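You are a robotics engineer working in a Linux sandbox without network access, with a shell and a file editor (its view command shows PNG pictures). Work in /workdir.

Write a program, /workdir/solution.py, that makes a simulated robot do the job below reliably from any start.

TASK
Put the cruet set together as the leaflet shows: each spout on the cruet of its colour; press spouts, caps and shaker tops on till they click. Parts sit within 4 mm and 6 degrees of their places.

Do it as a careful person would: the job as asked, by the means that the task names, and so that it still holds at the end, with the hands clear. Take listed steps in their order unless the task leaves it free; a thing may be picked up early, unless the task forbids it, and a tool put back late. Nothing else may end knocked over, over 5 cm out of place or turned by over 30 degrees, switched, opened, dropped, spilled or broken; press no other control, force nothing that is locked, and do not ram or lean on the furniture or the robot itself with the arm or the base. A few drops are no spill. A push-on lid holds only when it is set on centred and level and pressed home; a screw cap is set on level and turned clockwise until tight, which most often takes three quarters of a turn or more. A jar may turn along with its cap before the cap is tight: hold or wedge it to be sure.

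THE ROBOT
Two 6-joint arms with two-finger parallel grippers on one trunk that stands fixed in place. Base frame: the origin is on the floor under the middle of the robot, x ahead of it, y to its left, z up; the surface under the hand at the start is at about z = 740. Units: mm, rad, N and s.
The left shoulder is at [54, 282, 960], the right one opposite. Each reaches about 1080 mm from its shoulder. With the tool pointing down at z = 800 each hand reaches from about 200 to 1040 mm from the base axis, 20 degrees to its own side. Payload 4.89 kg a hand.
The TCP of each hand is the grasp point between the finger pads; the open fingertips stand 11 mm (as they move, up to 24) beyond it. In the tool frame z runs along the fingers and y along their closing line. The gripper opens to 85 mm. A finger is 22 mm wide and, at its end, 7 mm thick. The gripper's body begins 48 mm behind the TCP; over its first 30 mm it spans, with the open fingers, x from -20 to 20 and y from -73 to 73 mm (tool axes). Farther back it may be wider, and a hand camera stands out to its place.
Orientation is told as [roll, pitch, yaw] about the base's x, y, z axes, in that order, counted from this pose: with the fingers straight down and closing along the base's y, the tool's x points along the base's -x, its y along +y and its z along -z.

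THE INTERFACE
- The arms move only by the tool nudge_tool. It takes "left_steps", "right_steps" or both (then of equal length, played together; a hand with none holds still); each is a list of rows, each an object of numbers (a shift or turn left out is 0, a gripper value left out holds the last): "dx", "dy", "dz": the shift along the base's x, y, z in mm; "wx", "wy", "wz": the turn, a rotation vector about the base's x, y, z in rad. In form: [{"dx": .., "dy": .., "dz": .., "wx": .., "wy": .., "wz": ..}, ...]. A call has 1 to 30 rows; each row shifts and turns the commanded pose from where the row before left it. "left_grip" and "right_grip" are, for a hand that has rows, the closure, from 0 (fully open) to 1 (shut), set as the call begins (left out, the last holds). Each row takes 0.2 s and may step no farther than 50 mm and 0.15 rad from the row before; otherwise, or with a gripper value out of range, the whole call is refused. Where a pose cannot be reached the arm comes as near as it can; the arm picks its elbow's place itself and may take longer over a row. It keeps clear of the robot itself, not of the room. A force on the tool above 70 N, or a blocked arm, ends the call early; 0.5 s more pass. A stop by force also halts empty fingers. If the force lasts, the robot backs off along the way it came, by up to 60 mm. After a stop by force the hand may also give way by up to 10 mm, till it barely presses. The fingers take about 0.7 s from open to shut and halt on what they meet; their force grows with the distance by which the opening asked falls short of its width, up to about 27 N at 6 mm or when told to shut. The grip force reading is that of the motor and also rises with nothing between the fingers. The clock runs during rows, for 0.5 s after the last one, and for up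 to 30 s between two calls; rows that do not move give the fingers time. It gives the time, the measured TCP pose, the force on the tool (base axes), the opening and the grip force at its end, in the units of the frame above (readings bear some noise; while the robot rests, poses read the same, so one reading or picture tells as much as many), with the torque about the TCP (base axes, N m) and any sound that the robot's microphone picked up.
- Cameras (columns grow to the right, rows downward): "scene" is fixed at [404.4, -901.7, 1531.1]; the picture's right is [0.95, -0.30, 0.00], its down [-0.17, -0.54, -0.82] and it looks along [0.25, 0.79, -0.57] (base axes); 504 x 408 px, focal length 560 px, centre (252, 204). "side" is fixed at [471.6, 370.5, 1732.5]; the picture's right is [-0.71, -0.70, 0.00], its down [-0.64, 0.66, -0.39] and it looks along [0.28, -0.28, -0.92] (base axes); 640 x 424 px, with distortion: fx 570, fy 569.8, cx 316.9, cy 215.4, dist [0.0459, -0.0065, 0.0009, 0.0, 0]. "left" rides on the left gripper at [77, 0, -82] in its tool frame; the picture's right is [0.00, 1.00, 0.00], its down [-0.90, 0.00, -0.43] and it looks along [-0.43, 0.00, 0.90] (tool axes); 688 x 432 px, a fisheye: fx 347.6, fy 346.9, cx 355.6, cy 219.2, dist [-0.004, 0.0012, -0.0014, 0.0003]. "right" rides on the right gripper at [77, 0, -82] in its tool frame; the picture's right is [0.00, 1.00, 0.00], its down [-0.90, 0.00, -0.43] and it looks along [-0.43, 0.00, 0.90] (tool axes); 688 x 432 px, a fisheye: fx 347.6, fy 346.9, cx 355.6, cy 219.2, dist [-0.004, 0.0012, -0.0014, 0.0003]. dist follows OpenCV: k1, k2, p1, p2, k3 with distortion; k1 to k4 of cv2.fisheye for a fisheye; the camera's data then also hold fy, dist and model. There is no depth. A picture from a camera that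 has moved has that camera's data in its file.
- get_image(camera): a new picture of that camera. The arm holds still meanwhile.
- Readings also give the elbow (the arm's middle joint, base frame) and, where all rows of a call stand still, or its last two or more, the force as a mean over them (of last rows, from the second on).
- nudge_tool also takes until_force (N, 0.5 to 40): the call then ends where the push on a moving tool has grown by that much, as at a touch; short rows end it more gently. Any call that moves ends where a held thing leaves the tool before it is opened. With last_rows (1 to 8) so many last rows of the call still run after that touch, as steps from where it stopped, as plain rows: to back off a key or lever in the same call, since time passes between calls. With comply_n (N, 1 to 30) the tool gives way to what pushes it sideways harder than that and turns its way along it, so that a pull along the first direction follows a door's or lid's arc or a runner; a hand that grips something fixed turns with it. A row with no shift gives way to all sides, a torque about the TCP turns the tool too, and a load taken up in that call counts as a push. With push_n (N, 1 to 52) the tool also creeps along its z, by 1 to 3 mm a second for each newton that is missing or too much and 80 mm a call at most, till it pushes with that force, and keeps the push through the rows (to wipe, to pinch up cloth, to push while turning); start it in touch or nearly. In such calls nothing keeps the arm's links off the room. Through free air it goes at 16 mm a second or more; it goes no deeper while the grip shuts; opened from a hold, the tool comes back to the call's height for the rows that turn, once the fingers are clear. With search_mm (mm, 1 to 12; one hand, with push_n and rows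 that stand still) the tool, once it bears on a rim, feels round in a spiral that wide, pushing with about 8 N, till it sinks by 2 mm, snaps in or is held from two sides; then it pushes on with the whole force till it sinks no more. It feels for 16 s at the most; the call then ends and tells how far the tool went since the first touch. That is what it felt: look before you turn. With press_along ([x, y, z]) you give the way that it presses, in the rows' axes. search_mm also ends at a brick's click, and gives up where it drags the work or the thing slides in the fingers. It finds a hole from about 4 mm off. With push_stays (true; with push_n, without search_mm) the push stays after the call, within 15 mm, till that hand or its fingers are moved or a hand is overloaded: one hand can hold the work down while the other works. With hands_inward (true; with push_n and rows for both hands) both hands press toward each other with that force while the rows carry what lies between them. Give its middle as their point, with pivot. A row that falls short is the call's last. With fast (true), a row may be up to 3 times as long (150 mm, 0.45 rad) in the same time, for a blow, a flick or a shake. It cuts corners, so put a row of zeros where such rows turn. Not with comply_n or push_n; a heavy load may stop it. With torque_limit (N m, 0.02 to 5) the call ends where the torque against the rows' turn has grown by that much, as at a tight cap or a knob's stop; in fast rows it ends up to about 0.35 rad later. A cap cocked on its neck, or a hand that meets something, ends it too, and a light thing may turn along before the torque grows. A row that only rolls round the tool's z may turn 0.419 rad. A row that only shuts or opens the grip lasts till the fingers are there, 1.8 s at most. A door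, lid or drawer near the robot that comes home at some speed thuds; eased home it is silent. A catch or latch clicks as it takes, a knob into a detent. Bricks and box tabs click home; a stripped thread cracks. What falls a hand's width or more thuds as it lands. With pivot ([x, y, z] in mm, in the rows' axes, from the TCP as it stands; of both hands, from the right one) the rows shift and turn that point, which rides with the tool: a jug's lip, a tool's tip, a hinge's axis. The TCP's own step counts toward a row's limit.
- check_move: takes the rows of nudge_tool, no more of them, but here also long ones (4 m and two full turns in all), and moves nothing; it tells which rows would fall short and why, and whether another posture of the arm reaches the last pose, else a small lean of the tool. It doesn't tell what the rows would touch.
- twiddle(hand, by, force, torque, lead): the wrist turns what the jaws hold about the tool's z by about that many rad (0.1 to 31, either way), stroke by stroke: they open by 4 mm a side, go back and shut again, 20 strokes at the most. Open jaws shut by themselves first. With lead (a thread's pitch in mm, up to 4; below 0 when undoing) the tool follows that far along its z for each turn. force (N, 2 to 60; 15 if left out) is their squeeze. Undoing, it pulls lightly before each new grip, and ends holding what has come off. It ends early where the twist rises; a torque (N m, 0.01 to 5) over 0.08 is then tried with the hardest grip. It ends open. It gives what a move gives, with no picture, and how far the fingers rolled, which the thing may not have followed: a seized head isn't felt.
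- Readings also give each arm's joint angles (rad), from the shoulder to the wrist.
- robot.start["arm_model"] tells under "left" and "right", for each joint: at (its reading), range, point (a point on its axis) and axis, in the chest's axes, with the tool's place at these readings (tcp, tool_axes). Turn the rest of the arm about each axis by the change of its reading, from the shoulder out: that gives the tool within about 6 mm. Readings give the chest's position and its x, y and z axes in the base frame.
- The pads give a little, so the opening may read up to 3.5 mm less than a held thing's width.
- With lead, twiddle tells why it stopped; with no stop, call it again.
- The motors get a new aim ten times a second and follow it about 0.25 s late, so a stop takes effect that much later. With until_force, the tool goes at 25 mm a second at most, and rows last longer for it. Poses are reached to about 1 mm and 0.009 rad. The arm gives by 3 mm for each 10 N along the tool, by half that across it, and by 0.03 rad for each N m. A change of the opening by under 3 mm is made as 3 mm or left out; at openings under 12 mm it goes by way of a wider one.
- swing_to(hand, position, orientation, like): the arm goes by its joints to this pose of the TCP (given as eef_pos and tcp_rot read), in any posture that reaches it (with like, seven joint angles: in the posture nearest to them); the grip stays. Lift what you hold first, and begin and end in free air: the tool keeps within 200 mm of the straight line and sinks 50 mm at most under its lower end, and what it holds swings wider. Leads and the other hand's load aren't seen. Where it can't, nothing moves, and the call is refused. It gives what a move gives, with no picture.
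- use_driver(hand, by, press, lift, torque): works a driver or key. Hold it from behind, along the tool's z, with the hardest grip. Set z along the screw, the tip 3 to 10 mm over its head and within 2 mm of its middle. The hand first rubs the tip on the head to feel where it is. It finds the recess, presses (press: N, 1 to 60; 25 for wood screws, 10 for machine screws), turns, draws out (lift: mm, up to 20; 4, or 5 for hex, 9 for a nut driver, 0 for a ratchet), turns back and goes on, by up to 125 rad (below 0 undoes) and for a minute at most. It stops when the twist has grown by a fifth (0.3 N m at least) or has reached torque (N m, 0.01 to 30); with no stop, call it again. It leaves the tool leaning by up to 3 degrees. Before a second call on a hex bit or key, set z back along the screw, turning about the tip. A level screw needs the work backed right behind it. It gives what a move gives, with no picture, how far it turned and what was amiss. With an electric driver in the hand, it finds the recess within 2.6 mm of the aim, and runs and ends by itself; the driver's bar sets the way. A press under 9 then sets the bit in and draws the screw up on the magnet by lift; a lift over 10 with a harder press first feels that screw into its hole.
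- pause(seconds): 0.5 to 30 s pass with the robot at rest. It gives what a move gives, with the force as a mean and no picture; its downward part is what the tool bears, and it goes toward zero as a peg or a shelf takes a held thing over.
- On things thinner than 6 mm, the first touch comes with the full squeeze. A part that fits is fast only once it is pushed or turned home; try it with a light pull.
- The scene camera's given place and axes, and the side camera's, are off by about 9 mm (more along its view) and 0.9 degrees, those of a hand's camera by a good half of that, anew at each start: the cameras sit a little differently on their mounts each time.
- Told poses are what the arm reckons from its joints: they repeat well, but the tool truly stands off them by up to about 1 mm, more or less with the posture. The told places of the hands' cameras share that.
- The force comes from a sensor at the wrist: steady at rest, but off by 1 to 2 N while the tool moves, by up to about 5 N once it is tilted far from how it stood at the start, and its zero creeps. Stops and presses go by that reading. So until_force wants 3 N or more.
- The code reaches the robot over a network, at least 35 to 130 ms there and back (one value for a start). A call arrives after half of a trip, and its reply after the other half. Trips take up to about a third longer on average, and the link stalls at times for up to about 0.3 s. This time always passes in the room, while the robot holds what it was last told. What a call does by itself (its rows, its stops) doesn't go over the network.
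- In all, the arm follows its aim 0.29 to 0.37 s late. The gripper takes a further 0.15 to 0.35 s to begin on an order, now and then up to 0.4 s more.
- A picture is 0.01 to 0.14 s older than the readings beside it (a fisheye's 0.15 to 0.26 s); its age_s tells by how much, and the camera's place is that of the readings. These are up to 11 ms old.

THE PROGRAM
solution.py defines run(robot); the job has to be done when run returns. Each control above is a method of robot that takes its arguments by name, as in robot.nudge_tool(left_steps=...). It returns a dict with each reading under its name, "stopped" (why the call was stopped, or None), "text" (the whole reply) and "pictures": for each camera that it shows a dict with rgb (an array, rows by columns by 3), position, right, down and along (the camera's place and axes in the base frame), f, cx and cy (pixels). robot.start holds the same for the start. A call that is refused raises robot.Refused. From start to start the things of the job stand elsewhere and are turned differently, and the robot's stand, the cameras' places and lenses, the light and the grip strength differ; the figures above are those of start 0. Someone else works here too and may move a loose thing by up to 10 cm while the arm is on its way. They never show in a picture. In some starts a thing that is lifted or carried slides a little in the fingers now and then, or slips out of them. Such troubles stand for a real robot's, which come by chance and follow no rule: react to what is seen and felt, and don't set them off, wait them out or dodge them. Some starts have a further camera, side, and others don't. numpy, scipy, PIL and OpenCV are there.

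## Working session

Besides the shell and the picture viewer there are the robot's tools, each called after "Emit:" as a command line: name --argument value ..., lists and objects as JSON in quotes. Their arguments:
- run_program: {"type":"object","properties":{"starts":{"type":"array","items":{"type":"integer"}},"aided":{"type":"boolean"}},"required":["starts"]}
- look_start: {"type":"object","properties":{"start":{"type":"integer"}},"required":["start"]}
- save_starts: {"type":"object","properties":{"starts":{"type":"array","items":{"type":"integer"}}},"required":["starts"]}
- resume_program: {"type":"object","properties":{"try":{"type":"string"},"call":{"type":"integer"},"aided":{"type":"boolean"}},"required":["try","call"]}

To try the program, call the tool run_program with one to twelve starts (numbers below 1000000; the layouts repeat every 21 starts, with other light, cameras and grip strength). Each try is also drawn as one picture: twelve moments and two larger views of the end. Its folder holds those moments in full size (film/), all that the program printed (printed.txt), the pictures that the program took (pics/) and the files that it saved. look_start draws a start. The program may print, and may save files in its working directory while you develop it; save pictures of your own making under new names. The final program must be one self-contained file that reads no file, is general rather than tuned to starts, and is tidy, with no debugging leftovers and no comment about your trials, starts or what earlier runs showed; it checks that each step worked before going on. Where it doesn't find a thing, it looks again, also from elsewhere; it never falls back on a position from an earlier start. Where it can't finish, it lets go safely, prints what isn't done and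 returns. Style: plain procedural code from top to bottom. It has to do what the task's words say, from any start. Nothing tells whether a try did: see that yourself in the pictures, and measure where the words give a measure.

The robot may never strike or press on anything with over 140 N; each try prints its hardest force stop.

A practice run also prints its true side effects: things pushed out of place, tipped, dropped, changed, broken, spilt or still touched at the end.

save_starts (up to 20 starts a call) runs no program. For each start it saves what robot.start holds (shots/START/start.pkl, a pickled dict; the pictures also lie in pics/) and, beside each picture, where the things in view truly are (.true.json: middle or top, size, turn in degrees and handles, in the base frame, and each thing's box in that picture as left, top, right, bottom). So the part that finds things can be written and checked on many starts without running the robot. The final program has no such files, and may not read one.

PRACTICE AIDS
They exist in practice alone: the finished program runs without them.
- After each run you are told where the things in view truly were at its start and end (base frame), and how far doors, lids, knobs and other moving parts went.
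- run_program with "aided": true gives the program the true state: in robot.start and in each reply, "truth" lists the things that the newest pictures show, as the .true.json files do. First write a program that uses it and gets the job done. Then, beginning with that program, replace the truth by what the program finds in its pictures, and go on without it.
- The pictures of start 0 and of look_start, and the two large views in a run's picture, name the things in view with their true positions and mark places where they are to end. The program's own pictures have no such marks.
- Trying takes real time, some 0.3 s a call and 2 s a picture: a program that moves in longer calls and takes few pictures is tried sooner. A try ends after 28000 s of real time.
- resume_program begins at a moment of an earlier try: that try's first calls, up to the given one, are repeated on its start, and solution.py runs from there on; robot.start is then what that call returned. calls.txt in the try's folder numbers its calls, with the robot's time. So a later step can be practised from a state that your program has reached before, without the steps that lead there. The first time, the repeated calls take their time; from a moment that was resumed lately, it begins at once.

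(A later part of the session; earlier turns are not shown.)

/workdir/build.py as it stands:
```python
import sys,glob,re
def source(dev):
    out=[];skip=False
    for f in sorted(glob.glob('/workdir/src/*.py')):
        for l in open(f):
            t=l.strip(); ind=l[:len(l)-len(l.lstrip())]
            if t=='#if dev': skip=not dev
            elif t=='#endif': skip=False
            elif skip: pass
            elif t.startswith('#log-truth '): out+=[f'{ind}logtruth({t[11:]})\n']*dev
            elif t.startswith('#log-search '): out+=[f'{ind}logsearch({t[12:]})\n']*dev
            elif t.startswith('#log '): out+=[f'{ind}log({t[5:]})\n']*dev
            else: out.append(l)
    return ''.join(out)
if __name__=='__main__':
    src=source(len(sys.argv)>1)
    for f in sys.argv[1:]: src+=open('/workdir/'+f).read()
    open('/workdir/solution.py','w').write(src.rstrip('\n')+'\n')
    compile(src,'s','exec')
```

```bash
cd /workdir && grep -v "VIEW\|fallen?\|LOOSE" runs/050_start89/log.txt | tail -80
```

```text
  #102 t=223.4 n=6 d=[ 22.5  -3.6 -72.8] {'left_grip': 0.0} p=[895.7,363.7,875.9] F=[0.2,-0.1,0.7] w=84.8 
  #104 t=226.5 n=11 d=[-41.5   3.7   6.9] {'left_grip': 0.0} p=[854.3,367.7,883.5] F=[-0.8,0.3,0.0] w=84.8 
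  #106 t=230.6 n=16 d=[  1.5 -17.5  -0.4] {'left_grip': 0.0} p=[855.3,351.4,883.4] F=[0.2,-0.1,1.0] w=84.8 
FALLEN long [862.41 358.7  757.56] yaw -42.4 score 0.15 n 425 -> 0.0
SURVEYED [952.55 340.2  740.  ] [('long divider', [978.0, 417.0, 753.0], 111)]
  #108 t=240.5 n=18 d=[77.1 -2.6 70. ] {'left_grip': 0.0} p=[930.8,348.0,953.9] F=[0.0,0.0,0.1] w=84.8 
  #110 t=243.6 n=11 d=[-71.9   2.3  -5. ] {'left_grip': 0.0} p=[859.2,350.6,949.1] F=[0.8,0.1,0.8] w=84.8 
TRAY grey tray [922.09 486.82 740.45] yaw 47.6 score 0.46 n 316 [-0.48 -0.15  0.  ]
  #112 t=275.5 n=5 d=[ 28.4  31.9 -72.9] {'left_grip': 0.0} p=[888.0,382.0,876.0] F=[0.0,-0.1,0.7] w=84.8 
  #114 t=278.6 n=11 d=[-50.6   3.1   0. ] {'left_grip': 0.0} p=[837.8,385.4,876.1] F=[-0.7,0.3,0.2] w=84.8 
  #116 t=282.7 n=16 d=[  1.8 -17.4  -0.1] {'left_grip': 0.0} p=[838.7,368.8,876.3] F=[0.5,0.1,0.8] w=84.8 
FALLEN long [845.82 376.62 736.65] yaw -42.5 score 0.18 n 427 -> 0.0
  #118 t=291.5 n=11 d=[57.5  2.1 -0.2] {'left_grip': 0.0} p=[896.8,370.9,876.4] F=[0.2,0.3,0.7] w=84.8 
  #120 t=294.5 n=11 d=[-35.6   2.7  -0.2] {'left_grip': 0.0} p=[861.3,373.4,876.1] F=[-1.1,0.0,0.6] w=84.8 
  #122 t=298.6 n=16 d=[  1.6 -17.4  -0.1] {'left_grip': 0.0} p=[862.5,356.6,876.0] F=[0.1,-0.4,0.9] w=84.8 
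FALLEN long [874.19 369.72 737.61] yaw 137.6 score 0.17 n 362 -> 0.0
SURVEYED [952.55 340.2  740.  ] [('long divider', [978.0, 417.0, 753.0], 111)]
  #124 t=309.6 n=21 d=[ 56.6 138.1  77.6] {'left_grip': 0.0} p=[918.9,494.8,953.3] F=[0.0,0.1,0.5] w=84.8 
  #126 t=312.6 n=11 d=[-48.6 -29.4  -4.3] {'left_grip': 0.0} p=[869.3,465.4,949.2] F=[0.9,-0.3,1.2] w=84.8 
TRAY grey tray [922.72 486.66 740.45] yaw 47.6 score 0.52 n 478 [ 0.63 -0.16  0.  ]
SURVEYED [921.75 486.42 740.45] [('long divider', [978.0, 417.0, 753.0], 111)]
  #128 t=345.3 n=9 d=[ -91.1 -234.7    4.5] {'left_grip': 0.0} p=[778.8,230.8,953.5] F=[0.3,0.3,0.7] w=84.8 
  #130 t=348.4 n=11 d=[38.6 31.9 -4.5] {'left_grip': 0.0} p=[816.6,263.0,948.6] F=[-0.4,0.2,0.6] w=84.8 
SURVEYED [787.1  230.   740.45] [('long divider', [978.0, 417.0, 753.0], 111)]
  #132 t=382.1 n=14 d=[106.7 109.    4.8] {'left_grip': 0.0} p=[923.6,371.7,953.0] F=[-0.3,0.0,0.3] w=84.8 
  #134 t=385.1 n=11 d=[-52.   21.2  -4.2] {'left_grip': 0.0} p=[872.0,392.9,949.0] F=[0.4,0.1,0.8] w=84.8 
TRAY grey tray [922.79 486.58 740.45] yaw 47.5 score 0.52 n 520 [ 0.07 -0.08  0.  ]
  #136 t=417.2 n=6 d=[ 25.6  31.8 -73. ] {'left_grip': 0.0} p=[897.2,424.6,876.2] F=[0.2,-0.2,1.0] w=84.8 
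  #138 t=420.3 n=11 d=[45.6  1.9 -0.1] {'left_grip': 0.0} p=[942.5,426.3,876.7] F=[-1.5,0.3,0.0] w=84.8 
  #140 t=424.4 n=16 d=[  2.9 -17.1  -0.4] {'left_grip': 0.0} p=[945.4,409.7,876.4] F=[0.1,0.0,1.0] w=84.8 
FALLEN long [954.98 416.92 744.37] yaw 44.4 score 0.15 n 536 -> ('long [949.98 413.17 747.97] yaw 44.2 score 0.03 n 820', 'middle', array([946.38, 416.64, 764.22]), 'tilt 17')
SURVEYED [931.33 368.55 740.45] [('long divider', [978.0, 417.0, 753.0], 111)]
  #142 t=435.2 n=22 d=[-304.8 -309.9   77.4] {'left_grip': 0.0} p=[641.6,99.9,954.1] F=[0.0,0.4,0.5] w=84.8 
  #144 t=438.2 n=11 d=[ 42.4 -26.2  -4.8] {'left_grip': 0.0} p=[683.8,73.5,949.4] F=[0.6,0.1,1.0] w=84.8 
TRAY teal tray [613.82   5.52 740.45] yaw 45.0 score 0.57 n 393 [1.74 0.6  0.  ]
  #146 t=470.3 n=6 d=[ 81.4  17.7 -73.3] {'left_grip': 0.0} p=[764.8,91.4,876.0] F=[0.8,-0.1,0.8] w=84.8 
  #148 t=473.4 n=11 d=[-45.6  21.3   0. ] {'left_grip': 0.0} p=[719.7,112.4,876.3] F=[-1.5,0.2,0.3] w=84.8 
  #150 t=477.5 n=16 d=[ -4.7 -16.7  -0.2] {'left_grip': 0.0} p=[714.7,96.0,876.3] F=[-0.6,-0.1,0.5] w=84.8 
FALLEN long [737.27 113.98 755.31] yaw -44.9 score 0.17 n 722 -> ('long [741.15  60.35 747.45] yaw 135.1 score 0.08 n 887', 'middle', array([753.15,  72.39, 746.88]), 'tilt 92')
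SURVEYED [642.86  91.45 740.45] [('long divider', [978.0, 417.0, 753.0], 111)]
  #152 t=486.5 n=18 d=[224.  406.7  77.5] {'left_grip': 0.0} p=[937.7,502.4,954.2] F=[-0.1,0.1,0.7] w=84.8 
  #154 t=489.6 n=11 d=[-66.7 -28.4  -4.9] {'left_grip': 0.0} p=[871.3,474.8,949.6] F=[1.1,0.1,0.9] w=84.8 
TRAY grey tray [922.83 486.7  740.45] yaw 47.6 score 0.56 n 487 [0.04 0.13 0.  ]
  #156 t=522.5 n=10 d=[ -6.  174.4 -73.4] {'left_grip': 0.0} p=[865.2,648.8,876.0] F=[-0.1,0.4,0.8] w=84.8 
  #158 t=525.6 n=11 d=[109.7  33.4   0. ] {'left_grip': 0.0} p=[974.2,681.8,876.1] F=[-0.9,0.5,0.4] w=84.8 
  #160 t=529.7 n=16 d=[ -7.3 -19.   -0.1] {'left_grip': 0.0} p=[966.5,663.2,875.8] F=[0.3,0.1,1.0] w=84.8 
FALLEN long [1023.87  688.69  738.75] yaw 44.9 score 0.17 n 376 -> ('long [1021.7   687.42  746.7 ] yaw -132.4 score 0.06 n 691', 'middle', array([1021.91,  685.97,  763.63]), 'tilt 5')
  #162 t=536.9 n=12 d=[ -81.5 -101.3    0.1] {'left_grip': 0.0} p=[884.9,561.7,876.1] F=[0.3,0.5,0.9] w=84.8 
  #164 t=540.0 n=11 d=[112.7  21.5  -0.1] {'left_grip': 0.0} p=[997.4,582.9,875.7] F=[-1.2,0.4,0.4] w=84.8 
  #166 t=544.1 n=16 d=[ -9.5 -18.4   0.2] {'left_grip': 0.0} p=[988.6,564.4,875.4] F=[0.3,0.2,1.1] w=84.8 
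FALLEN long [1020.74  569.44  757.56] yaw 137.2 score 0.15 n 435 -> ('long [1020.06  573.79  752.28] yaw 137.3 score 0.07 n 746', 'middle', array([1019.99,  573.94,  769.28]), 'tilt 1')
SURVEYED [1075.57  507.11  740.45] [('long divider', [978.0, 417.0, 753.0], 111)]
  #168 t=553.2 n=21 d=[-496.7 -606.8   78. ] {'left_grip': 0.0} p=[491.3,-42.4,953.4] F=[0.1,0.6,0.3] w=84.8 
  #170 t=556.3 n=11 d=[49.8  8.1 -4.4] {'left_grip': 0.0} p=[541.2,-33.7,949.1] F=[0.0,0.3,0.8] w=84.8 
TRAY teal tray [613.1    5.61 740.45] yaw 44.9 score 0.56 n 276 [-0.71  0.09  0.  ]
  #172 t=589.4 n=11 d=[-26.6 -42.  -73.1] {'left_grip': 0.0} p=[514.7,-76.2,876.5] F=[0.4,0.3,1.4] w=84.8 
  #174 t=592.5 n=11 d=[-35.1  36.5  -0.3] {'left_grip': 0.0} p=[479.8,-39.4,876.9] F=[-0.9,0.5,0.8] w=84.8 
  #176 t=596.5 n=16 d=[-10.4 -14.3  -0.5] {'left_grip': 0.0} p=[469.7,-54.0,876.1] F=[-0.6,-0.3,0.5] w=84.8 
FALLEN long [480.85 -52.31 740.58] yaw -45.1 score 0.18 n 444 -> 0.0
  #178 t=606.0 n=13 d=[ -75.2 -180.2    2.5] {'left_grip': 0.0} p=[393.8,-233.8,878.5] F=[0.5,0.2,1.1] w=84.8 
  #180 t=609.1 n=11 d=[-23.1  44.6   7.4] {'left_grip': 0.0} p=[371.1,-189.1,886.2] F=[-0.8,0.3,0.4] w=84.8 
  #182 t=613.2 n=16 d=[-14.  -10.8  -0.2] {'left_grip': 0.0} p=[357.2,-199.6,885.4] F=[-0.6,0.1,0.4] w=84.8 
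FALLEN long [ 359.03 -211.59  786.62] yaw 149.4 score 0.17 n 512 -> ('long [ 355.78 -177.8   787.4 ] yaw -30.2 score -0.00 n 1040', 'middle', array([ 346.01, -187.01,  776.97]), 'tilt 128')
SURVEYED [498.63 -47.1  740.45] [('long divider', [978.0, 417.0, 753.0], 111)]
  #184 t=624.3 n=23 d=[557.5 688.7  68. ] {'left_grip': 0.0} p=[914.7,488.2,953.5] F=[-0.2,0.6,1.0] w=84.8 
  #186 t=627.4 n=11 d=[-45.5  15.3  -4.5] {'left_grip': 0.0} p=[869.3,503.8,948.9] F=[-0.3,0.4,0.7] w=84.8 
TRAY grey tray [922.61 486.83 740.45] yaw 47.5 score 0.48 n 416 [-0.22  0.13  0.  ]
FAILED long divider
===== end
  #188 t=631.7 n=7 d=[ 23.8 -17.8  24.2] {'left_grip': 0.0} p=[893.2,485.9,972.8] F=[0.0,0.2,0.8] w=84.8 
TRAY grey tray [922.62 486.96 740.45] yaw 47.5 score 0.45 n 519 [0.01 0.13 0.  ]
  #190 t=634.3 n=7 d=[ -79.7  101.  -179.2] {'left_grip': 0.74} p=[813.2,586.3,793.6] F=[-0.2,0.3,0.7] w=22.1 
  #191 t=636.0 n=3 d=[  0.   0. -22.] {'until_force': 5} p=[813.4,586.6,772.3] F=[-0.1,0.5,0.9] w=22.1 
  #192 t=637.3 n=1 d=[0. 0. 0.] {'left_grip': 1.0} p=[813.4,586.5,772.2] F=[-0.4,-0.2,0.7] w=3.5 
  #193 t=641.1 n=15 d=[ 98. -91.   0.]  p=[910.5,495.8,772.2] F=[-1.1,2.1,3.5] w=3.2 
  #194 t=642.5 n=1 d=[0. 0. 0.] {'left_grip': 0.77} p=[911.6,495.5,772.1] F=[-0.4,0.7,0.7] w=20.0 
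  #195 t=643.5 n=1 d=[ 0.  0. 40.]  p=[910.9,495.5,811.6] F=[-0.3,0.1,1.0] w=20.0 
  #196 t=645.8 n=8 d=[  3.  -90.1 161.4] {'left_grip': 0.0} p=[914.5,405.7,973.0] F=[-0.8,0.9,0.7] w=85.1 
TRAY grey tray [1020.75  396.16  740.45] yaw 47.7 score 0.49 n 623 [0.33 0.41 0.  ]
  #198 t=647.7 n=3 d=[-51.    0.9 120. ]  p=[863.3,407.0,1092.9] F=[-0.2,0.5,0.6] w=85.1 
```

```bash
cd /workdir && python3 build.py && awk 'length>120' solution.py; wc -l solution.py; diff solution_0044.py solution.py
```

```text
1787 solution.py
859,864c859,864
<     old = state['trays'][name]
<     for guesses in ([old], spot(views[0], 'tray', old['place'], 130, 3)):
<         tray = best_of(measure(view, guess, 8, state['loose'], (-0.03, 0, 0.03)) for view in views for guess in guesses)
<         if tray['score'] > 0.25:
<             state['trays'][name] = tray
<             return
---
>     old, yaws = state['trays'][name], (-0.03, 0, 0.03)
>     near, moved = (best_of(measure(view, guess, 8, state['loose'], yaws) for view in views for guess in guesses)
>                    for guesses in ([old], spot(views[0], 'tray', old['place'], 130, 3)))
>     tray = moved if moved['score'] > near['score'] + 0.05 else near
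>     if tray['score'] > 0.25:
>         state['trays'][name] = tray
925c925
<         if apart(tray['place'], centre) < 150:
---
>         if beside(tray, centre[None])[0] < 40:
1085a1086,1092
> def swept_points(wide, width):
>     """Points in the space that the fingertips sweep as they shut from a wide opening to this width."""
>     across = np.arange(width / 2 - 1, wide / 2)
>     grid = np.meshgrid([-11, 0, 11], np.r_[across, -across], fingertip(width) - np.arange(4, 13, 2))
>     return np.reshape(grid, (3, -1)).T
> 
> 
1359c1366
<                 room = room_for(hand_points(wide), place, axes, others)
---
>                 room = room_for(np.vstack([hand_points(wide), swept_points(wide, width)]), place, axes, others)
1365a1373,1401
> def touch_place(part, axes):
>     """Where the TCP has to be to touch the top of a fallen part with shut fingers."""
>     return at_height(middle_of(part), rims_of(part)[:, 2].max()) - fingertip(0) * axes[:, 2]
> 
> 
> def way_into_the_open(part, axes):
>     """The free, straight way to a clearly better place for a divider that lies flat on the table, or None."""
>     others, rims, hand, place = known(part), rims_of(part), hand_points(0), touch_place(part, axes)
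> 
>     def gap(by):
>         return min(beside(other, rims + by).min() for other in others)
> 
>     def cost(by):
>         return plan_rescue(dict(part, place=part['place'] + by), [part])['cost'] + max(0, 30 - gap(by)) / 5
> 
>     if part['shape'] not in DIVIDERS or rims[:, 2].max() > TABLE + 14 or gap(0) < -4:
>         return None
>     options = [(cost(0) - 1, None)]
>     for yaw in np.arange(0, 2 * np.pi, np.pi / 12):
>         for length in range(15, 121, 15):
>             by = length * heading(yaw)
>             back, left, _ = (middle_of(part) + by - state['table']['place']) @ state['table']['axes']
>             if (back < -100 or abs(left) > 400 or gap(by) < min(gap(0), 4) - 1 or not reachable(place + by, axes, 810)
>                     or room_for(hand, place + by, axes, others + [state['easel']]) < 1):
>                 break
>             options.append((cost(by) + length / 60, by))
>     return min(options, key=lambda option: option[0])[1]
> 
> 
1368c1404
<     place = at_height(middle_of(part), rims_of(part)[:, 2].max()) - fingertip(0) * axes[:, 2]
---
>     place = touch_place(part, axes)
1378,1380c1414,1424
<     free = plan_rescue(part, movable)
<     if free['cost'] == np.inf:
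<         drag(part, tool_axes(bearing_at(middle), -0.45), -50 * heading(bearing_at(middle)))
---
>     for pitch in (-0.15, -0.3, -0.45):
>         reaching = tool_axes(bearing_at(middle), pitch)
>         if reachable(touch_place(part, reaching), reaching, 790):
>             break
>     free, way = plan_rescue(part, movable), way_into_the_open(part, reaching)
>     if way is not None:
>         drag(part, reaching, way)
>     elif free['cost'] == np.inf:
>         drag(part, reaching, -50 * heading(bearing_at(middle)))
>     elif plan['room'] >= 1 and plan['cost'] <= WORST_HOLD:
>         return False
1437c1481
<     moved = (plan['room'] < 0 or plan['cost'] > WORST_HOLD) and make_room(part, plan)
---
>     moved = make_room(part, plan)
1445c1489,1490
<         if abs(opening() - plan['width']) < 5:
---
>         more_than_the_divider = part['shape'] in DIVIDERS and opening() > height_of(part['shape']) + 1
>         if abs(opening() - plan['width']) < 5 and not more_than_the_divider:
```

```bash
cd /workdir && grep -v "VIEW\|fallen?\|LOOSE" runs/050_start89/log.txt | head -125 | cut -c1-220
```

```text
  #1 R t=2.8 n=10 d=[-210.  -377.6  112.4]  p=[319.6,-559.8,1199.8] F=[-0.2,-0.8,0.2] w=85.1 
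  #2 t=5.6 n=10 d=[ 129.3 -265.5   53.3] {'left_grip': 0.0} p=[757.8,163.1,1090.2] F=[0.4,-0.1,0.4] w=85.1 
guess stand [842.22 175.61 737.36] yaw 164.2 score 0.42 n 663
  #4 t=10.7 n=18 d=[  79.2    0.  -197.8] {'left_grip': 0.0} p=[838.0,162.9,892.9] F=[0.0,-0.3,0.4] w=85.1 
  #6 t=14.4 n=14 d=[-14.8  30.2  -2.3] {'left_grip': 0.0} p=[824.0,192.8,890.8] F=[-1.2,0.0,-0.2] w=85.1 
  #8 t=17.3 n=10 d=[ 43.  -20.7   0.2] {'left_grip': 0.0} p=[866.8,172.0,890.7] F=[0.3,-0.1,0.2] w=85.1 
  #10 t=20.1 n=9 d=[-4.7 33.3 -9.5] {'left_grip': 0.0} p=[862.0,205.8,881.4] F=[0.5,-0.1,0.3] w=85.1 
  #12 t=23.8 n=14 d=[-21.  -16.6  11.4] {'left_grip': 0.0} p=[840.6,188.9,892.1] F=[0.0,0.1,0.3] w=85.1 
mount [-0.44 -0.76 -4.94] [ 0.2  -0.34 -0.28] stand [838.87 172.88 740.45] yaw 164.4 score 0.42 n 663 0.18516247737247302 0.42646121978759766
  #14 t=30.5 n=18 d=[-48.3  -3.8 228.6] {'left_grip': 0.0} p=[792.9,185.0,1120.4] F=[0.8,-0.3,0.3] w=85.1 
trays? [('tray [1018.74  397.05  740.45] yaw 47.4 score 0.41 n 577', -0.03), ('tray [610.88   5.26 740.45] yaw 45.0 score 0.38 n 539', -0.41), ('tray [614.2  494.13 740.45] yaw 45.2 score 0.23 n 501', 0.01)]
  #16 t=34.8 n=10 d=[-189.5 -176.1 -167. ] {'left_grip': 0.0} p=[602.9,7.5,953.2] F=[0.4,-0.1,0.7] w=85.1 
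  #18 t=37.9 n=11 d=[47.9 16.6 -4.3] {'left_grip': 0.0} p=[651.3,24.7,948.8] F=[0.3,0.1,0.7] w=85.1 
TRAY teal tray [612.08   4.92 740.45] yaw 44.8 score 0.52 n 498 [ 1.2  -0.35  0.  ]
  #20 t=45.3 n=14 d=[278.2 373.4   4.7] {'left_grip': 0.0} p=[929.1,398.0,953.5] F=[0.2,-0.5,0.5] w=85.1 
  #22 t=48.4 n=11 d=[-31.   34.7  -4.5] {'left_grip': 0.0} p=[898.2,431.9,948.8] F=[0.0,0.1,0.4] w=85.1 
TRAY grey tray [1020.42  395.75  740.45] yaw 47.4 score 0.48 n 453 [ 1.68 -1.3   0.  ]
SLIDE 130 [43.08 45.8  54.31 50.65 39.45 29.63 29.36 40.34 34.58 28.38 28.72 29.07 20.79 20.04]
  #24 t=55.6 n=5 d=[  13.2   63.7 -155.2] {'left_grip': 0.74} p=[911.6,496.1,793.8] F=[0.2,-0.6,0.8] w=21.6 
  #25 t=57.3 n=3 d=[  0.   0. -22.] {'until_force': 5} p=[911.4,496.0,771.3] F=[0.0,0.1,0.4] w=21.6 
  #26 t=58.7 n=1 d=[0. 0. 0.] {'left_grip': 1.0} p=[911.4,495.9,771.5] F=[0.5,-0.3,0.4] w=3.5 
  #27 t=62.5 n=15 d=[-98.7  90.7   0. ]  p=[813.4,587.1,771.8] F=[0.8,-1.1,0.7] w=3.5 
  #28 t=63.9 n=1 d=[0. 0. 0.] {'left_grip': 0.77} p=[813.5,587.0,771.8] F=[0.1,-0.3,0.1] w=20.0 
  #29 t=64.8 n=1 d=[ 0.  0. 40.]  p=[813.3,586.9,811.1] F=[-0.1,-0.4,0.3] w=20.0 
===== short divider 1
PLAN {'yaw': 0.00, 'pitch': 0, 'along': 0, 'turn': 3.14, 'cost': 0.52}
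  #30 t=67.6 n=10 d=[ 72.  -66.5  13.1] {'left_grip': 0.74} p=[885.5,520.2,824.2] F=[-0.1,-0.1,0.5] w=22.7 
PICK short [922.55 486.69 744.45] yaw 47.3 score 0.46 n 153 [1.06 0.48 0.  ]
  #32 t=69.6 n=5 d=[ 37.4 -33.5 -13.6]  p=[922.8,486.9,810.5] F=[-0.1,-0.1,0.5] w=22.7 
  #33 t=71.4 n=5 d=[ -0.1  -0.1 -20.8] {'until_force': 8} p=[922.9,486.9,790.2] F=[0.2,0.0,0.3] w=22.7 
  #34 t=73.0 n=1 d=[0. 0. 0.] {'left_grip': 1.0} p=[922.9,486.9,790.2] F=[0.2,-0.1,0.3] w=6.1 
  #35 t=74.3 n=3 d=[ 0.  0. 14.]  p=[922.8,486.9,804.1] F=[0.4,0.0,-0.3] w=6.1 
  #36 t=77.9 n=14 d=[ -51.8 -303.7   42.3]  p=[870.5,182.9,846.2] F=[0.2,0.0,0.2] w=6.1 
HELD 0.49 n 79 [-0.11 -0.25 -0.04] yaw -0.14
  #38 t=79.6 n=4 d=[ -4.9 -17.    0. ]  p=[866.1,165.9,846.1] F=[0.2,0.4,0.2] w=6.1 
stand stand [838.96 172.99 740.45] yaw 164.4 score 0.51 n 562 [0.09 0.1  0.  ]
  #40 t=81.5 n=5 d=[-0.1  0.1 -8.9]  p=[865.9,165.8,837.9] F=[0.2,0.1,0.5] w=6.1 
  #41 t=84.9 n=13 d=[ -0.    0.1 -44.4] {'until_force': 4} p=[866.1,166.0,798.1] F=[-0.1,0.3,1.2] w=6.1 stopped in row 13: TOUCH
TOUCH short divider 1 -0.1 [ 0.28 -0.   -0.14]
   TRUTH short divider [866.0, 164.0, 769.0] -105.0 tilt 0 off [ 1.4  -0.07  0.32]
  #42 t=86.1 n=1 d=[0. 0. 0.] {'left_grip': 0.83} p=[866.1,166.0,798.1] F=[-0.3,-0.1,0.5] w=14.1 
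  #43 t=88.1 n=6 d=[ 0.  0. 48.]  p=[865.6,166.1,846.2] F=[0.1,0.2,0.2] w=14.1 
RESULT short [865.63 164.49 752.45] yaw 74.6 score 0.39 n 136 [-0.29 -0.97  0.  ]
===== short divider 2
PLAN {'yaw': 0.00, 'pitch': 0, 'along': 0, 'turn': 3.14, 'cost': 0.66}
  #45 t=91.8 n=14 d=[ 59.8 317.1 -21.3] {'left_grip': 0.74} p=[925.9,483.6,825.1] F=[-0.1,0.5,0.7] w=22.1 
PICK short [962.92 449.2  744.45] yaw 47.2 score 0.45 n 158 [0.69 0.09 0.  ]
  #47 t=93.7 n=5 d=[ 37.1 -34.2 -14.1]  p=[962.8,448.7,810.2] F=[0.1,0.2,0.5] w=22.1 
  #48 t=95.5 n=5 d=[  0.1   0.3 -20.6] {'until_force': 8} p=[963.8,449.0,790.3] F=[-0.2,-0.1,0.7] w=22.1 
  #49 t=96.9 n=1 d=[0. 0. 0.] {'left_grip': 1.0} p=[963.7,449.1,790.3] F=[-0.2,0.1,0.7] w=6.1 
  #50 t=98.3 n=3 d=[ 0.  0. 14.]  p=[963.1,448.5,804.2] F=[0.3,0.1,0.0] w=6.1 
  #51 t=100.1 n=5 d=[-56.1 -99.9  88. ]  p=[906.9,349.4,891.9] F=[0.4,-0.1,0.1] w=6.1 
  #52 t=101.6 n=4 d=[-22.6 -40.3   0. ] {'left_grip': 0.84} p=[884.2,309.0,892.0] F=[0.3,0.1,0.5] w=14.1 heard: thud
  #53 t=103.0 n=3 d=[0. 0. 0.]  p=[884.2,309.1,892.0] F=[0.3,0.3,0.4] w=14.1 
DROP 0.37 [906.9 349.4 891.9]
  #54 t=105.8 n=10 d=[-23.5 -26.7  61.3] {'left_grip': 0.0} p=[860.0,282.1,953.5] F=[0.6,0.4,0.1] w=84.8 
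  #56 t=108.9 n=11 d=[33.7 35.2 -4.7] {'left_grip': 0.0} p=[894.1,317.9,948.8] F=[-0.3,0.5,0.1] w=84.8 
  #58 t=120.5 n=10 d=[  0.1  18.9 -72.7] {'left_grip': 0.0} p=[894.3,336.0,876.2] F=[0.7,-0.2,1.1] w=84.8 
  #60 t=123.5 n=11 d=[-8.4  2.2 -0. ] {'left_grip': 0.0} p=[885.4,338.5,876.5] F=[-0.7,0.3,0.6] w=84.8 
  #62 t=127.6 n=16 d=[  1.2 -17.5  -0.2] {'left_grip': 0.0} p=[886.4,321.9,876.3] F=[0.5,-0.1,0.6] w=84.8 
FALLEN short [896.97 332.64 751.09] yaw -132.2 score 0.30 n 364 -> ('short [897.53 332.45 751.97] yaw -132.1 score 0.35 n 560', 'middle', array([894.93, 329.84, 768.57]), 'tilt 13')
SURVEYED [869.11 282.23 740.  ] [('short divide', [895.0, 329.0, 769.0], 13)]
PLAN {'yaw': 3.14, 'pitch': 0, 'along': 0, 'turn': 0.00, 'cost': 0.40}
  #64 t=131.8 n=7 d=[-38.3  32.2 -46.3] {'left_grip': 0.74} p=[848.6,354.1,829.8] F=[0.3,-0.1,0.7] w=22.4 
PICK short [897.92 332.48 751.97] yaw -132.0 score 0.48 n 158 [0.39 0.03 0.  ]
  #66 t=133.8 n=5 d=[ 39.3 -31.7 -13.1]  p=[887.6,322.0,816.7] F=[0.0,-0.2,0.6] w=22.4 
  #67 t=135.6 n=5 d=[  3.3   3.4 -20.4] {'until_force': 8} p=[890.8,325.2,796.6] F=[0.1,0.0,0.8] w=22.4 
  #68 t=137.2 n=1 d=[0. 0. 0.] {'left_grip': 1.0} p=[890.9,325.2,796.5] F=[-0.1,0.0,0.9] w=6.1 
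  #69 t=138.3 n=2 d=[-2.1 -2.2 13.7]  p=[889.0,323.3,809.6] F=[0.3,0.3,0.1] w=6.1 
  #70 t=141.3 n=11 d=[ -72.2 -126.1   36.2]  p=[816.8,197.3,846.0] F=[-0.2,0.1,0.6] w=6.1 
HELD 0.50 n 80 [0.31 0.22 0.07] yaw -0.09
  #72 t=143.0 n=4 d=[ -4.9 -16.6   0. ]  p=[811.4,180.3,845.8] F=[0.2,0.6,0.3] w=6.1 
stand stand [838.69 172.99 740.45] yaw 164.4 score 0.52 n 557 [-0.27  0.01  0.  ]
  #74 t=144.9 n=5 d=[-0.   0.2 -8.9]  p=[811.8,180.5,837.3] F=[0.1,0.1,0.6] w=6.1 
  #75 t=146.3 n=13 d=[ -0.2   0.1 -44.2] {'until_force': 4} p=[811.3,181.0,831.2] F=[0.1,0.3,0.2] w=6.1 stopped in row 4: TOUCH
TOUCH short divider 2 33.2 [-0.24  0.33 33.15]
   TRUTH short divider [811.0, 180.0, 803.0] -106.0 tilt 0 off [ 0.88  0.1  -0.39]
  #76 t=147.3 n=1 d=[ 0.   0.  10.8]  p=[810.8,181.0,842.3] F=[-0.1,-0.2,0.2] w=6.1 
  #77 t=148.9 n=4 d=[-56.6  15.6  20. ]  p=[755.1,196.6,862.1] F=[0.5,0.0,0.3] w=6.1 
  #78 t=151.8 n=12 d=[  0.   0. -44.] {'until_force': 9} p=[755.4,196.3,831.5] F=[0.4,0.0,1.3] w=6.1 stopped in row 12: TOUCH
LEVEL [ 0.68 -0.26 -0.55]
  #79 t=153.8 n=6 d=[60.9  1.4 14. ]  p=[815.8,198.0,845.3] F=[-0.1,0.2,0.8] w=6.1 
HELD 0.51 n 86 [ 0.05  0.03 -0.05] yaw -0.07
  #81 t=155.5 n=4 d=[ -4.5 -17.1   0.2]  p=[811.0,181.3,845.4] F=[0.1,0.3,0.3] w=6.1 
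stand stand [838.94 173.17 740.45] yaw 164.4 score 0.53 n 553 [0.24 0.18 0.  ]
  #83 t=157.4 n=5 d=[ 0.6 -0.2 -8.9]  p=[812.3,181.0,836.6] F=[-0.1,0.3,0.4] w=6.1 
  #84 t=160.8 n=13 d=[ -0.3  -0.1 -44. ] {'until_force': 4} p=[812.0,180.4,797.5] F=[0.0,0.3,1.1] w=6.1 stopped in row 13: TOUCH
TOUCH short divider 2 -0.1 [ 0.23 -0.51 -0.05]
   TRUTH short divider [812.0, 179.0, 769.0] -106.0 tilt 0 off [ 1.16 -0.18  0.4 ]
  #85 t=162.2 n=1 d=[0. 0. 0.] {'left_grip': 0.83} p=[812.0,180.4,797.5] F=[-0.1,0.2,0.7] w=14.1 
  #86 t=164.2 n=6 d=[ 0.  0. 48.]  p=[811.7,180.3,845.6] F=[0.3,0.0,0.4] w=14.1 
RESULT short [811.48 179.52 752.45] yaw -105.7 score 0.34 n 136 [-0.49 -1.2   0.  ]
===== long divider
PLAN {'yaw': 3.14, 'pitch': 0.3, 'along': 0, 'turn': 0.00, 'cost': 3.09}
  #89 t=172.8 n=35 d=[149.1 259.7 -18.5] {'left_grip': 0.74} p=[959.6,441.2,826.6] F=[0.5,0.0,1.0] w=22.1 
PICK long [1003.28  411.52  744.45] yaw 47.5 score 0.50 n 179 [ 0.66 -0.08  0.  ]
  #91 t=174.8 n=5 d=[ 38.3 -34.5 -13.8]  p=[997.7,407.4,812.8] F=[0.3,-0.2,0.9] w=22.1 
  #92 t=176.6 n=5 d=[  0.4  -0.7 -20.9] {'until_force': 8} p=[997.8,406.6,792.0] F=[0.7,-0.4,1.0] w=22.1 
  #93 t=178.0 n=1 d=[0. 0. 0.] {'left_grip': 1.0} p=[997.9,406.6,791.9] F=[0.6,-0.5,1.0] w=6.1 
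  #94 t=179.4 n=3 d=[ 0.  0. 14.]  p=[997.9,406.7,806.0] F=[0.5,-0.4,0.1] w=6.1 
  #95 t=180.8 n=3 d=[-5.3 -7.8 87.4]  p=[992.8,398.8,893.5] F=[0.6,-0.5,0.1] w=6.1 
  #96 t=182.3 n=4 d=[-23.9 -35.    0. ] {'left_grip': 0.84} p=[969.0,363.7,893.9] F=[0.3,-0.4,0.3] w=14.1 heard: thud
  #97 t=183.7 n=3 d=[0. 0. 0.]  p=[968.5,363.5,893.8] F=[0.6,-0.5,0.8] w=14.1 
DROP 0.03 [992.8 398.8 893.5]
  #98 t=188.3 n=19 d=[-42.2 -18.1  59.7] {'left_grip': 0.0} p=[927.4,346.1,952.7] F=[0.3,0.1,0.3] w=84.8 
  #100 t=191.4 n=11 d=[-54.5  21.9  -4.2] {'left_grip': 0.0} p=[873.2,367.5,948.9] F=[0.6,0.5,0.4] w=84.8 
TRAY grey tray [922.56 486.97 740.45] yaw 47.5 score 0.54 n 507 [0.81 0.55 0.  ]
  #102 t=223.4 n=6 d=[ 22.5  -3.6 -72.8] {'left_grip': 0.0} p=[895.7,363.7,875.9] F=[0.2,-0.1,0.7] w=84.8 
  #104 t=226.5 n=11 d=[-41.5   3.7   6.9] {'left_grip': 0.0} p=[854.3,367.7,883.5] F=[-0.8,0.3,0.0] w=84.8 
  #106 t=230.6 n=16 d=[  1.5 -17.5  -0.4] {'left_grip': 0.0} p=[855.3,351.4,883.4] F=[0.2,-0.1,1.0] w=84.8 
FALLEN long [862.41 358.7  757.56] yaw -42.4 score 0.15 n 425 -> 0.0
SURVEYED [952.55 340.2  740.  ] [('long divider', [978.0, 417.0, 753.0], 111)]
  #108 t=240.5 n=18 d=[77.1 -2.6 70. ] {'left_grip': 0.0} p=[930.8,348.0,953.9] F=[0.0,0.0,0.1] w=84.8 
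  #110 t=243.6 n=11 d=[-71.9   2.3  -5. ] {'left_grip': 0.0} p=[859.2,350.6,949.1] F=[0.8,0.1,0.8] w=84.8 
TRAY grey tray [922.09 486.82 740.45] yaw 47.6 score 0.46 n 316 [-0.48 -0.15  0.  ]
  #112 t=275.5 n=5 d=[ 28.4  31.9 -72.9] {'left_grip': 0.0} p=[888.0,382.0,876.0] F=[0.0,-0.1,0.7] w=84.8 
  #114 t=278.6 n=11 d=[-50.6   3.1   0. ] {'left_grip': 0.0} p=[837.8,385.4,876.1] F=[-0.7,0.3,0.2] w=84.8 
  #116 t=282.7 n=16 d=[  1.8 -17.4  -0.1] {'left_grip': 0.0} p=[838.7,368.8,876.3] F=[0.5,0.1,0.8] w=84.8 
FALLEN long [845.82 376.62 736.65] yaw -42.5 score 0.18 n 427 -> 0.0
  #118 t=291.5 n=11 d=[57.5  2.1 -0.2] {'left_grip': 0.0} p=[896.8,370.9,876.4] F=[0.2,0.3,0.7] w=84.8 
  #120 t=294.5 n=11 d=[-35.6   2.7  -0.2] {'left_grip': 0.0} p=[861.3,373.4,876.1] F=[-1.1,0.0,0.6] w=84.8 
  #122 t=298.6 n=16 d=[  1.6 -17.4  -0.1] {'left_grip': 0.0} p=[862.5,356.6,876.0] F=[0.1,-0.4,0.9] w=84.8 
FALLEN long [874.19 369.72 737.61] yaw 137.6 score 0.17 n 362 -> 0.0
SURVEYED [952.55 340.2  740.  ] [('long divider', [978.0, 417.0, 753.0], 111)]
  #124 t=309.6 n=21 d=[ 56.6 138.1  77.6] {'left_grip': 0.0} p=[918.9,494.8,953.3] F=[0.0,0.1,0.5] w=84.8 
```

```bash
cd /workdir && sed -n 1300,1530p solution.py
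```

```text
            if reachable(place, axes, 760) and reachable(at_height(place, 950), axes):
                cost = (abs(apart(place, state['shoulder']) - 600) / 200 + 0.3 * abs(posture(place, axes)[1])
                        + (held['shape'] in LIDS and not tray_under(site)))
                options.append((cost, place, axes))
    points, best = hand_points(opening() + 10), (-np.inf, state['place'], state['axes'])
    for _, place, axes in sorted(options, key=lambda option: option[0]):
        part = dict(held, place=place + axes @ held['place'], axes=axes @ held['axes'])
        room = room_at(part, others)
        if room > best[0]:
            room = min(room, room_for(points, place, axes, others) - 3)
        if room > best[0] and abs(part['axes'][2, 2]) < 0.5:
            room = min(room, 3.5 - plan_rescue(part)['cost'])
        if room > best[0]:
            best = room, place, axes
        if room > 0:
            break
    _, place, axes = best
    travel(place + 25 * UP, axes, clear_height() + 40)
    if state['held']:
        move((place - 12 * UP, axes), step=5, until_force=6)
    if not state['held']:
        return None
    let_go()
    axes, middle = axes @ held['axes'], place + axes @ middle_of(held)
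    part = dict(held, axes=spin(yaw_of(axes)) if axes[2, 2] > 0.85 else axes)
    state['loose'].append(rested(dict(part, place=middle - part['axes'][:, 2] * height_of(part['shape']) / 2)))
    return state['loose'][-1]


def holds_on(part):
    """The holds to try on a fallen part: the tool's axes, the point held, the pitch for setting it down and a cost."""
    shape, axes = part['shape'], part['axes']
    if shape in DIVIDERS:
        across = heading(yaw_of(axes) + np.pi / 2)
        if axes[2, 2] < -0.1:
            across = axes[:, 2] * np.sign(axes[:, 2] @ across)
        frame = np.c_[axes[:, 0], across, np.cross(axes[:, 0], across)]
        return [(frame @ tool_axes(yaw, pitch), middle_of(part) + along * axes[:, 0], 0.0, abs(along) / 20 + abs(pitch))
                for along in (0, 10, -10, 20, -20) for yaw in (0, np.pi) for pitch in (0, 0.3, -0.3)]
    middle = part['place'] + 0.6 * SOLIDS[shape][0][1] * axes[:, 2]
    holds = [(tool_axes(yaw), middle, 0.0, 6) for yaw in np.arange(0, 2 * np.pi, np.pi / 12) if shape == 'cap']
    for angle in np.arange(-3.15, 3.1, 0.15):
        pitch = np.clip(angle, -0.6, 1.1)
        stands = abs(angle - pitch) < (0.45 if shape in LIDS else 0.15)
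        pitch = pitch if stands else angle - np.sign(angle) * np.pi / 2
        cost = 0.5 * pitch ** 2 + (2 * abs(angle - pitch) if stands else 4)
        if -0.61 < pitch < 1.11:
            holds += [(axes @ tool_axes(twist, angle), middle, pitch, cost)
                      for twist in np.arange(0, 2 * np.pi - 0.01, PERIOD[shape] or np.pi / 12)]
    return holds


def plan_rescue(part, ignored=()):
    """Chooses a hold on a fallen part, and the pitch at which it will stand, or else lie in a better place."""
    shape = part['shape']
    _, top, _, half, _ = SOLIDS[shape][0]
    others = [other for other in known(part) if all(other is not each for each in ignored)] + clips() + [state['easel']]
    best = dict(cost=np.inf, room=-np.inf)
    for axes, middle, pitch, cost in holds_on(part):
        width = np.abs(axes[:, 1] @ part['axes']) @ [0, 2 * half, top] if shape in DIVIDERS else 2 * half
        tips = middle + (6 if shape in LIDS else 10) * axes[:, 2]
        too_low = max(0, on_floor(middle)[2] + 0.5 + np.abs(axes[2, :2]) @ [11.5, width / 2 + 8] - tips[2])
        place = tips - (fingertip(width) + too_low / max(0.3, -axes[2, 2])) * axes[:, 2]
        cost += 4 * (1 + axes[2, 2]) + 30 * axes[2, 1] ** 2
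        if axes[2, 2] < -0.35 and cost < best['cost'] and reachable(place, axes) and reachable(place + 50 * UP, axes):
            for wide in (width + 20, width + 10):
                room = room_for(np.vstack([hand_points(wide), swept_points(wide, width)]), place, axes, others)
                total = cost + max(0, 3 - room) ** 2 / 4 + 5 / (wide - width) + abs(axes[2, 1]) * (wide - width) / 4
                if total < best['cost']:
                    best = dict(place=place, axes=axes, pitch=pitch, width=width, wide=wide, room=room, cost=total)
    return best


def touch_place(part, axes):
    """Where the TCP has to be to touch the top of a fallen part with shut fingers."""
    return at_height(middle_of(part), rims_of(part)[:, 2].max()) - fingertip(0) * axes[:, 2]


def way_into_the_open(part, axes):
    """The free, straight way to a clearly better place for a divider that lies flat on the table, or None."""
    others, rims, hand, place = known(part), rims_of(part), hand_points(0), touch_place(part, axes)

    def gap(by):
        return min(beside(other, rims + by).min() for other in others)

    def cost(by):
        return plan_rescue(dict(part, place=part['place'] + by), [part])['cost'] + max(0, 30 - gap(by)) / 5

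    if part['shape'] not in DIVIDERS or rims[:, 2].max() > TABLE + 14 or gap(0) < -4:
        return None
    options = [(cost(0) - 1, None)]
    for yaw in np.arange(0, 2 * np.pi, np.pi / 12):
        for length in range(15, 121, 15):
            by = length * heading(yaw)
            back, left, _ = (middle_of(part) + by - state['table']['place']) @ state['table']['axes']
            if (back < -100 or abs(left) > 400 or gap(by) < min(gap(0), 4) - 1 or not reachable(place + by, axes, 810)
                    or room_for(hand, place + by, axes, others + [state['easel']]) < 1):
                break
            options.append((cost(by) + length / 60, by))
    return min(options, key=lambda option: option[0])[1]


def drag(part, axes, by):
    """Presses lightly on a fallen part with shut fingers and drags it along."""
    place = touch_place(part, axes)
    note_tray()
    if travel(place + 15 * UP, axes, clear_height(), **grip(0)) and not shift(-30 * UP, step=4, until_force=4):
        shift(by, step=3, push_n=4)
    shift(30 * UP)


def make_room(part, plan):
    """Drags a fallen part into reach, off a wall or off its edge, or sets a neighbour aside. Tells whether it tried."""
    middle, movable = middle_of(part), [other for other in state['loose'] if upright(other)]
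    for pitch in (-0.15, -0.3, -0.45):
        reaching = tool_axes(bearing_at(middle), pitch)
        if reachable(touch_place(part, reaching), reaching, 790):
            break
    free, way = plan_rescue(part, movable), way_into_the_open(part, reaching)
    if way is not None:
        drag(part, reaching, way)
    elif free['cost'] == np.inf:
        drag(part, reaching, -50 * heading(bearing_at(middle)))
    elif plan['room'] >= 1 and plan['cost'] <= WORST_HOLD:
        return False
    elif free['cost'] + 1.5 < plan['cost']:
        points = hand_points(free['wide'])
        other = min(movable, key=lambda other: room_for(points, free['place'], free['axes'], [other]))
        hold = plan_grasp(other, dict(still_wanted(other['shape'])[0], on='stand', foot=(0, 0, 100)))
        if not hold:
            return False
        if pick_up(other, hold):
            set_down(hold['pitch'])
    elif plan['cost'] > WORST_HOLD or (part['shape'] in DIVIDERS and state['searches'] % 3):
        length, axes = part['axes'][:, 2], tool_axes(bearing_at(middle))
        if part['shape'] in DIVIDERS:
            length, axes = part['axes'][:, 0], plan['axes']
        across = heading(np.arctan2(length[1], length[0]) + np.pi / 2)
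        drag(part, axes, 15 * max((across, -across), key=lambda way: min(
            distance_to(other, middle + np.outer(np.arange(15, 32), way)).min() for other in known(part))))
    else:
        return False
    return True


def change_to_faces():
    """The right hand holds the divider by its end while the left one changes its hold from the edges to the faces."""
    held, first, second = state['held'], tool_axes(0, 0, np.pi / 4), tool_axes(np.pi / 2, -np.pi / 4)
    inward, top = second[:, 2], -second[:, 0]
    flat = max((first @ turn([0, -np.pi / 2, 0]) @ spin(yaw) for yaw in (0, np.pi)),
               key=lambda axes: -top @ axes @ held['axes'][2])
    travel(*tool_for(thing(held['shape'], HANDOVER - 17 * flat[:, 2], flat)), HANDOVER[2], still=3)
    state['held'] = None
    if opening() > 20:
        end = HANDOVER - (SOLIDS[held['shape']][0][2] - 22 + fingertip(6)) * inward
        axes = tool_axes(*np.sign(state['axes'][1, 0]) * np.array([-np.pi / 2, -np.pi / 4]))
        take_hand('right')
        move((end - 55 * inward, first), **grip(50))
        move((end, first), step=12, until_force=10)
        set_opening(0)
        if 3 < opening() < 12:
            take_hand('left')
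            set_opening(55)
            move((HANDOVER + 85 * top, axes))
            take_hand('right')
            send([np.r_[0, 0, 0, Rotation.from_matrix(second @ first.T).as_rotvec() / 12]] * 12)
            take_hand('left')
            move((HANDOVER + (4 + fingertip(6)) * top, axes), step=12, until_force=10, **grip(35))
            set_opening(0)
            take_hand('right')
        set_opening(opening() + 20)
        shift(-60 * inward)
        move((PARKING, tool_axes(0)))
        take_hand('left')
    by_faces = dict(held, place=np.array([0, 0, 21 + fingertip(6)]), axes=POINTING_DOWN)
    state['held'] = None if opening() < 3 else by_faces if opening() < 20 else held


def stand_up(part):
    """Takes a fallen part and sets it down on a free spot: upright, or turned as far as one hold allows."""
    plan = plan_rescue(part)
    moved = make_room(part, plan)
    forget(part)
    if moved or plan['cost'] > WORST_HOLD:
        return
    place, axes = plan['place'], plan['axes']
    if travel(at_height(place, rims_of(part)[:, 2].max() + 45), axes, clear_height() + 40, **grip(plan['wide'])):
        move((place, axes), step=8, until_force=7)
        set_opening(0)
        more_than_the_divider = part['shape'] in DIVIDERS and opening() > height_of(part['shape']) + 1
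        if abs(opening() - plan['width']) < 5 and not more_than_the_divider:
            offset = axes.T @ (part['place'] - measured_pose()[0])
            offset[1] -= (axes.T @ (middle_of(part) - measured_pose()[0]))[1]
            state['held'] = dict(part, place=offset, axes=axes.T @ part['axes'])
        else:
            set_opening(plan['wide'])
    shift(30 * UP, step=10)
    if state['held'] and part['shape'] in DIVIDERS:
        change_to_faces()
    if state['held']:
        set_down(plan['pitch'])


# ---------------------------------------------------------------- putting parts in

def press(force, lowest):
    """Presses down harder and harder, till a click, this force or this height, then eases off."""
    idle = reading('wrist_force')[2]
    for _ in range(15):
        push = reading('wrist_force')[2] - idle
        if state['clicked'] or push > force or reading('eef_pos')[2] < lowest:
            break
        shift(-np.clip(0.5 * (force - push), 3, 8 if push < 4 else 3) * UP, step=4)
    if state['place'][2] < reading('eef_pos')[2] - 2:
        move((at_height(state['place'], reading('eef_pos')[2] - 0.5), state['axes']))


def hover_by(seat):
    """Takes the held part over its seat, a lid a little aside so that it does not hide its neck."""
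    shape = seat['shape']
    place, axes = tool_for(seat)
    place = place + (GRIPS[shape][3] + play_of(seat)) * UP
    if shape in LIDS:
        place = at_height(place - (SOLIDS[shape][0][2] + 12) * heading(yaw_of(axes)), max(place[2], clear_height() - 4))
    travel(drawn_in(place, axes), axes, clear_height() if apart(state['place'], place) > 100 else place[2], still=3)


def show_end(seat):
    """Holds a divider over the stand so that the camera sees its end against the stand's floor."""
    held, half = state['held'], SOLIDS[seat['shape']][0][2]
    end = held['place'] + held['axes'] @ [half * np.sign(held['axes'][0, 0]), 0, 17]
```

```bash
cd /workdir && cp solution.py solution_0051.py && rm -rf src_0051 && cp -r src src_0051; grep -n "hooks\|truth\|open(" solution.py
```

```text
1378:def way_into_the_open(part, axes):
1418:    free, way = plan_rescue(part, movable), way_into_the_open(part, reaching)
```

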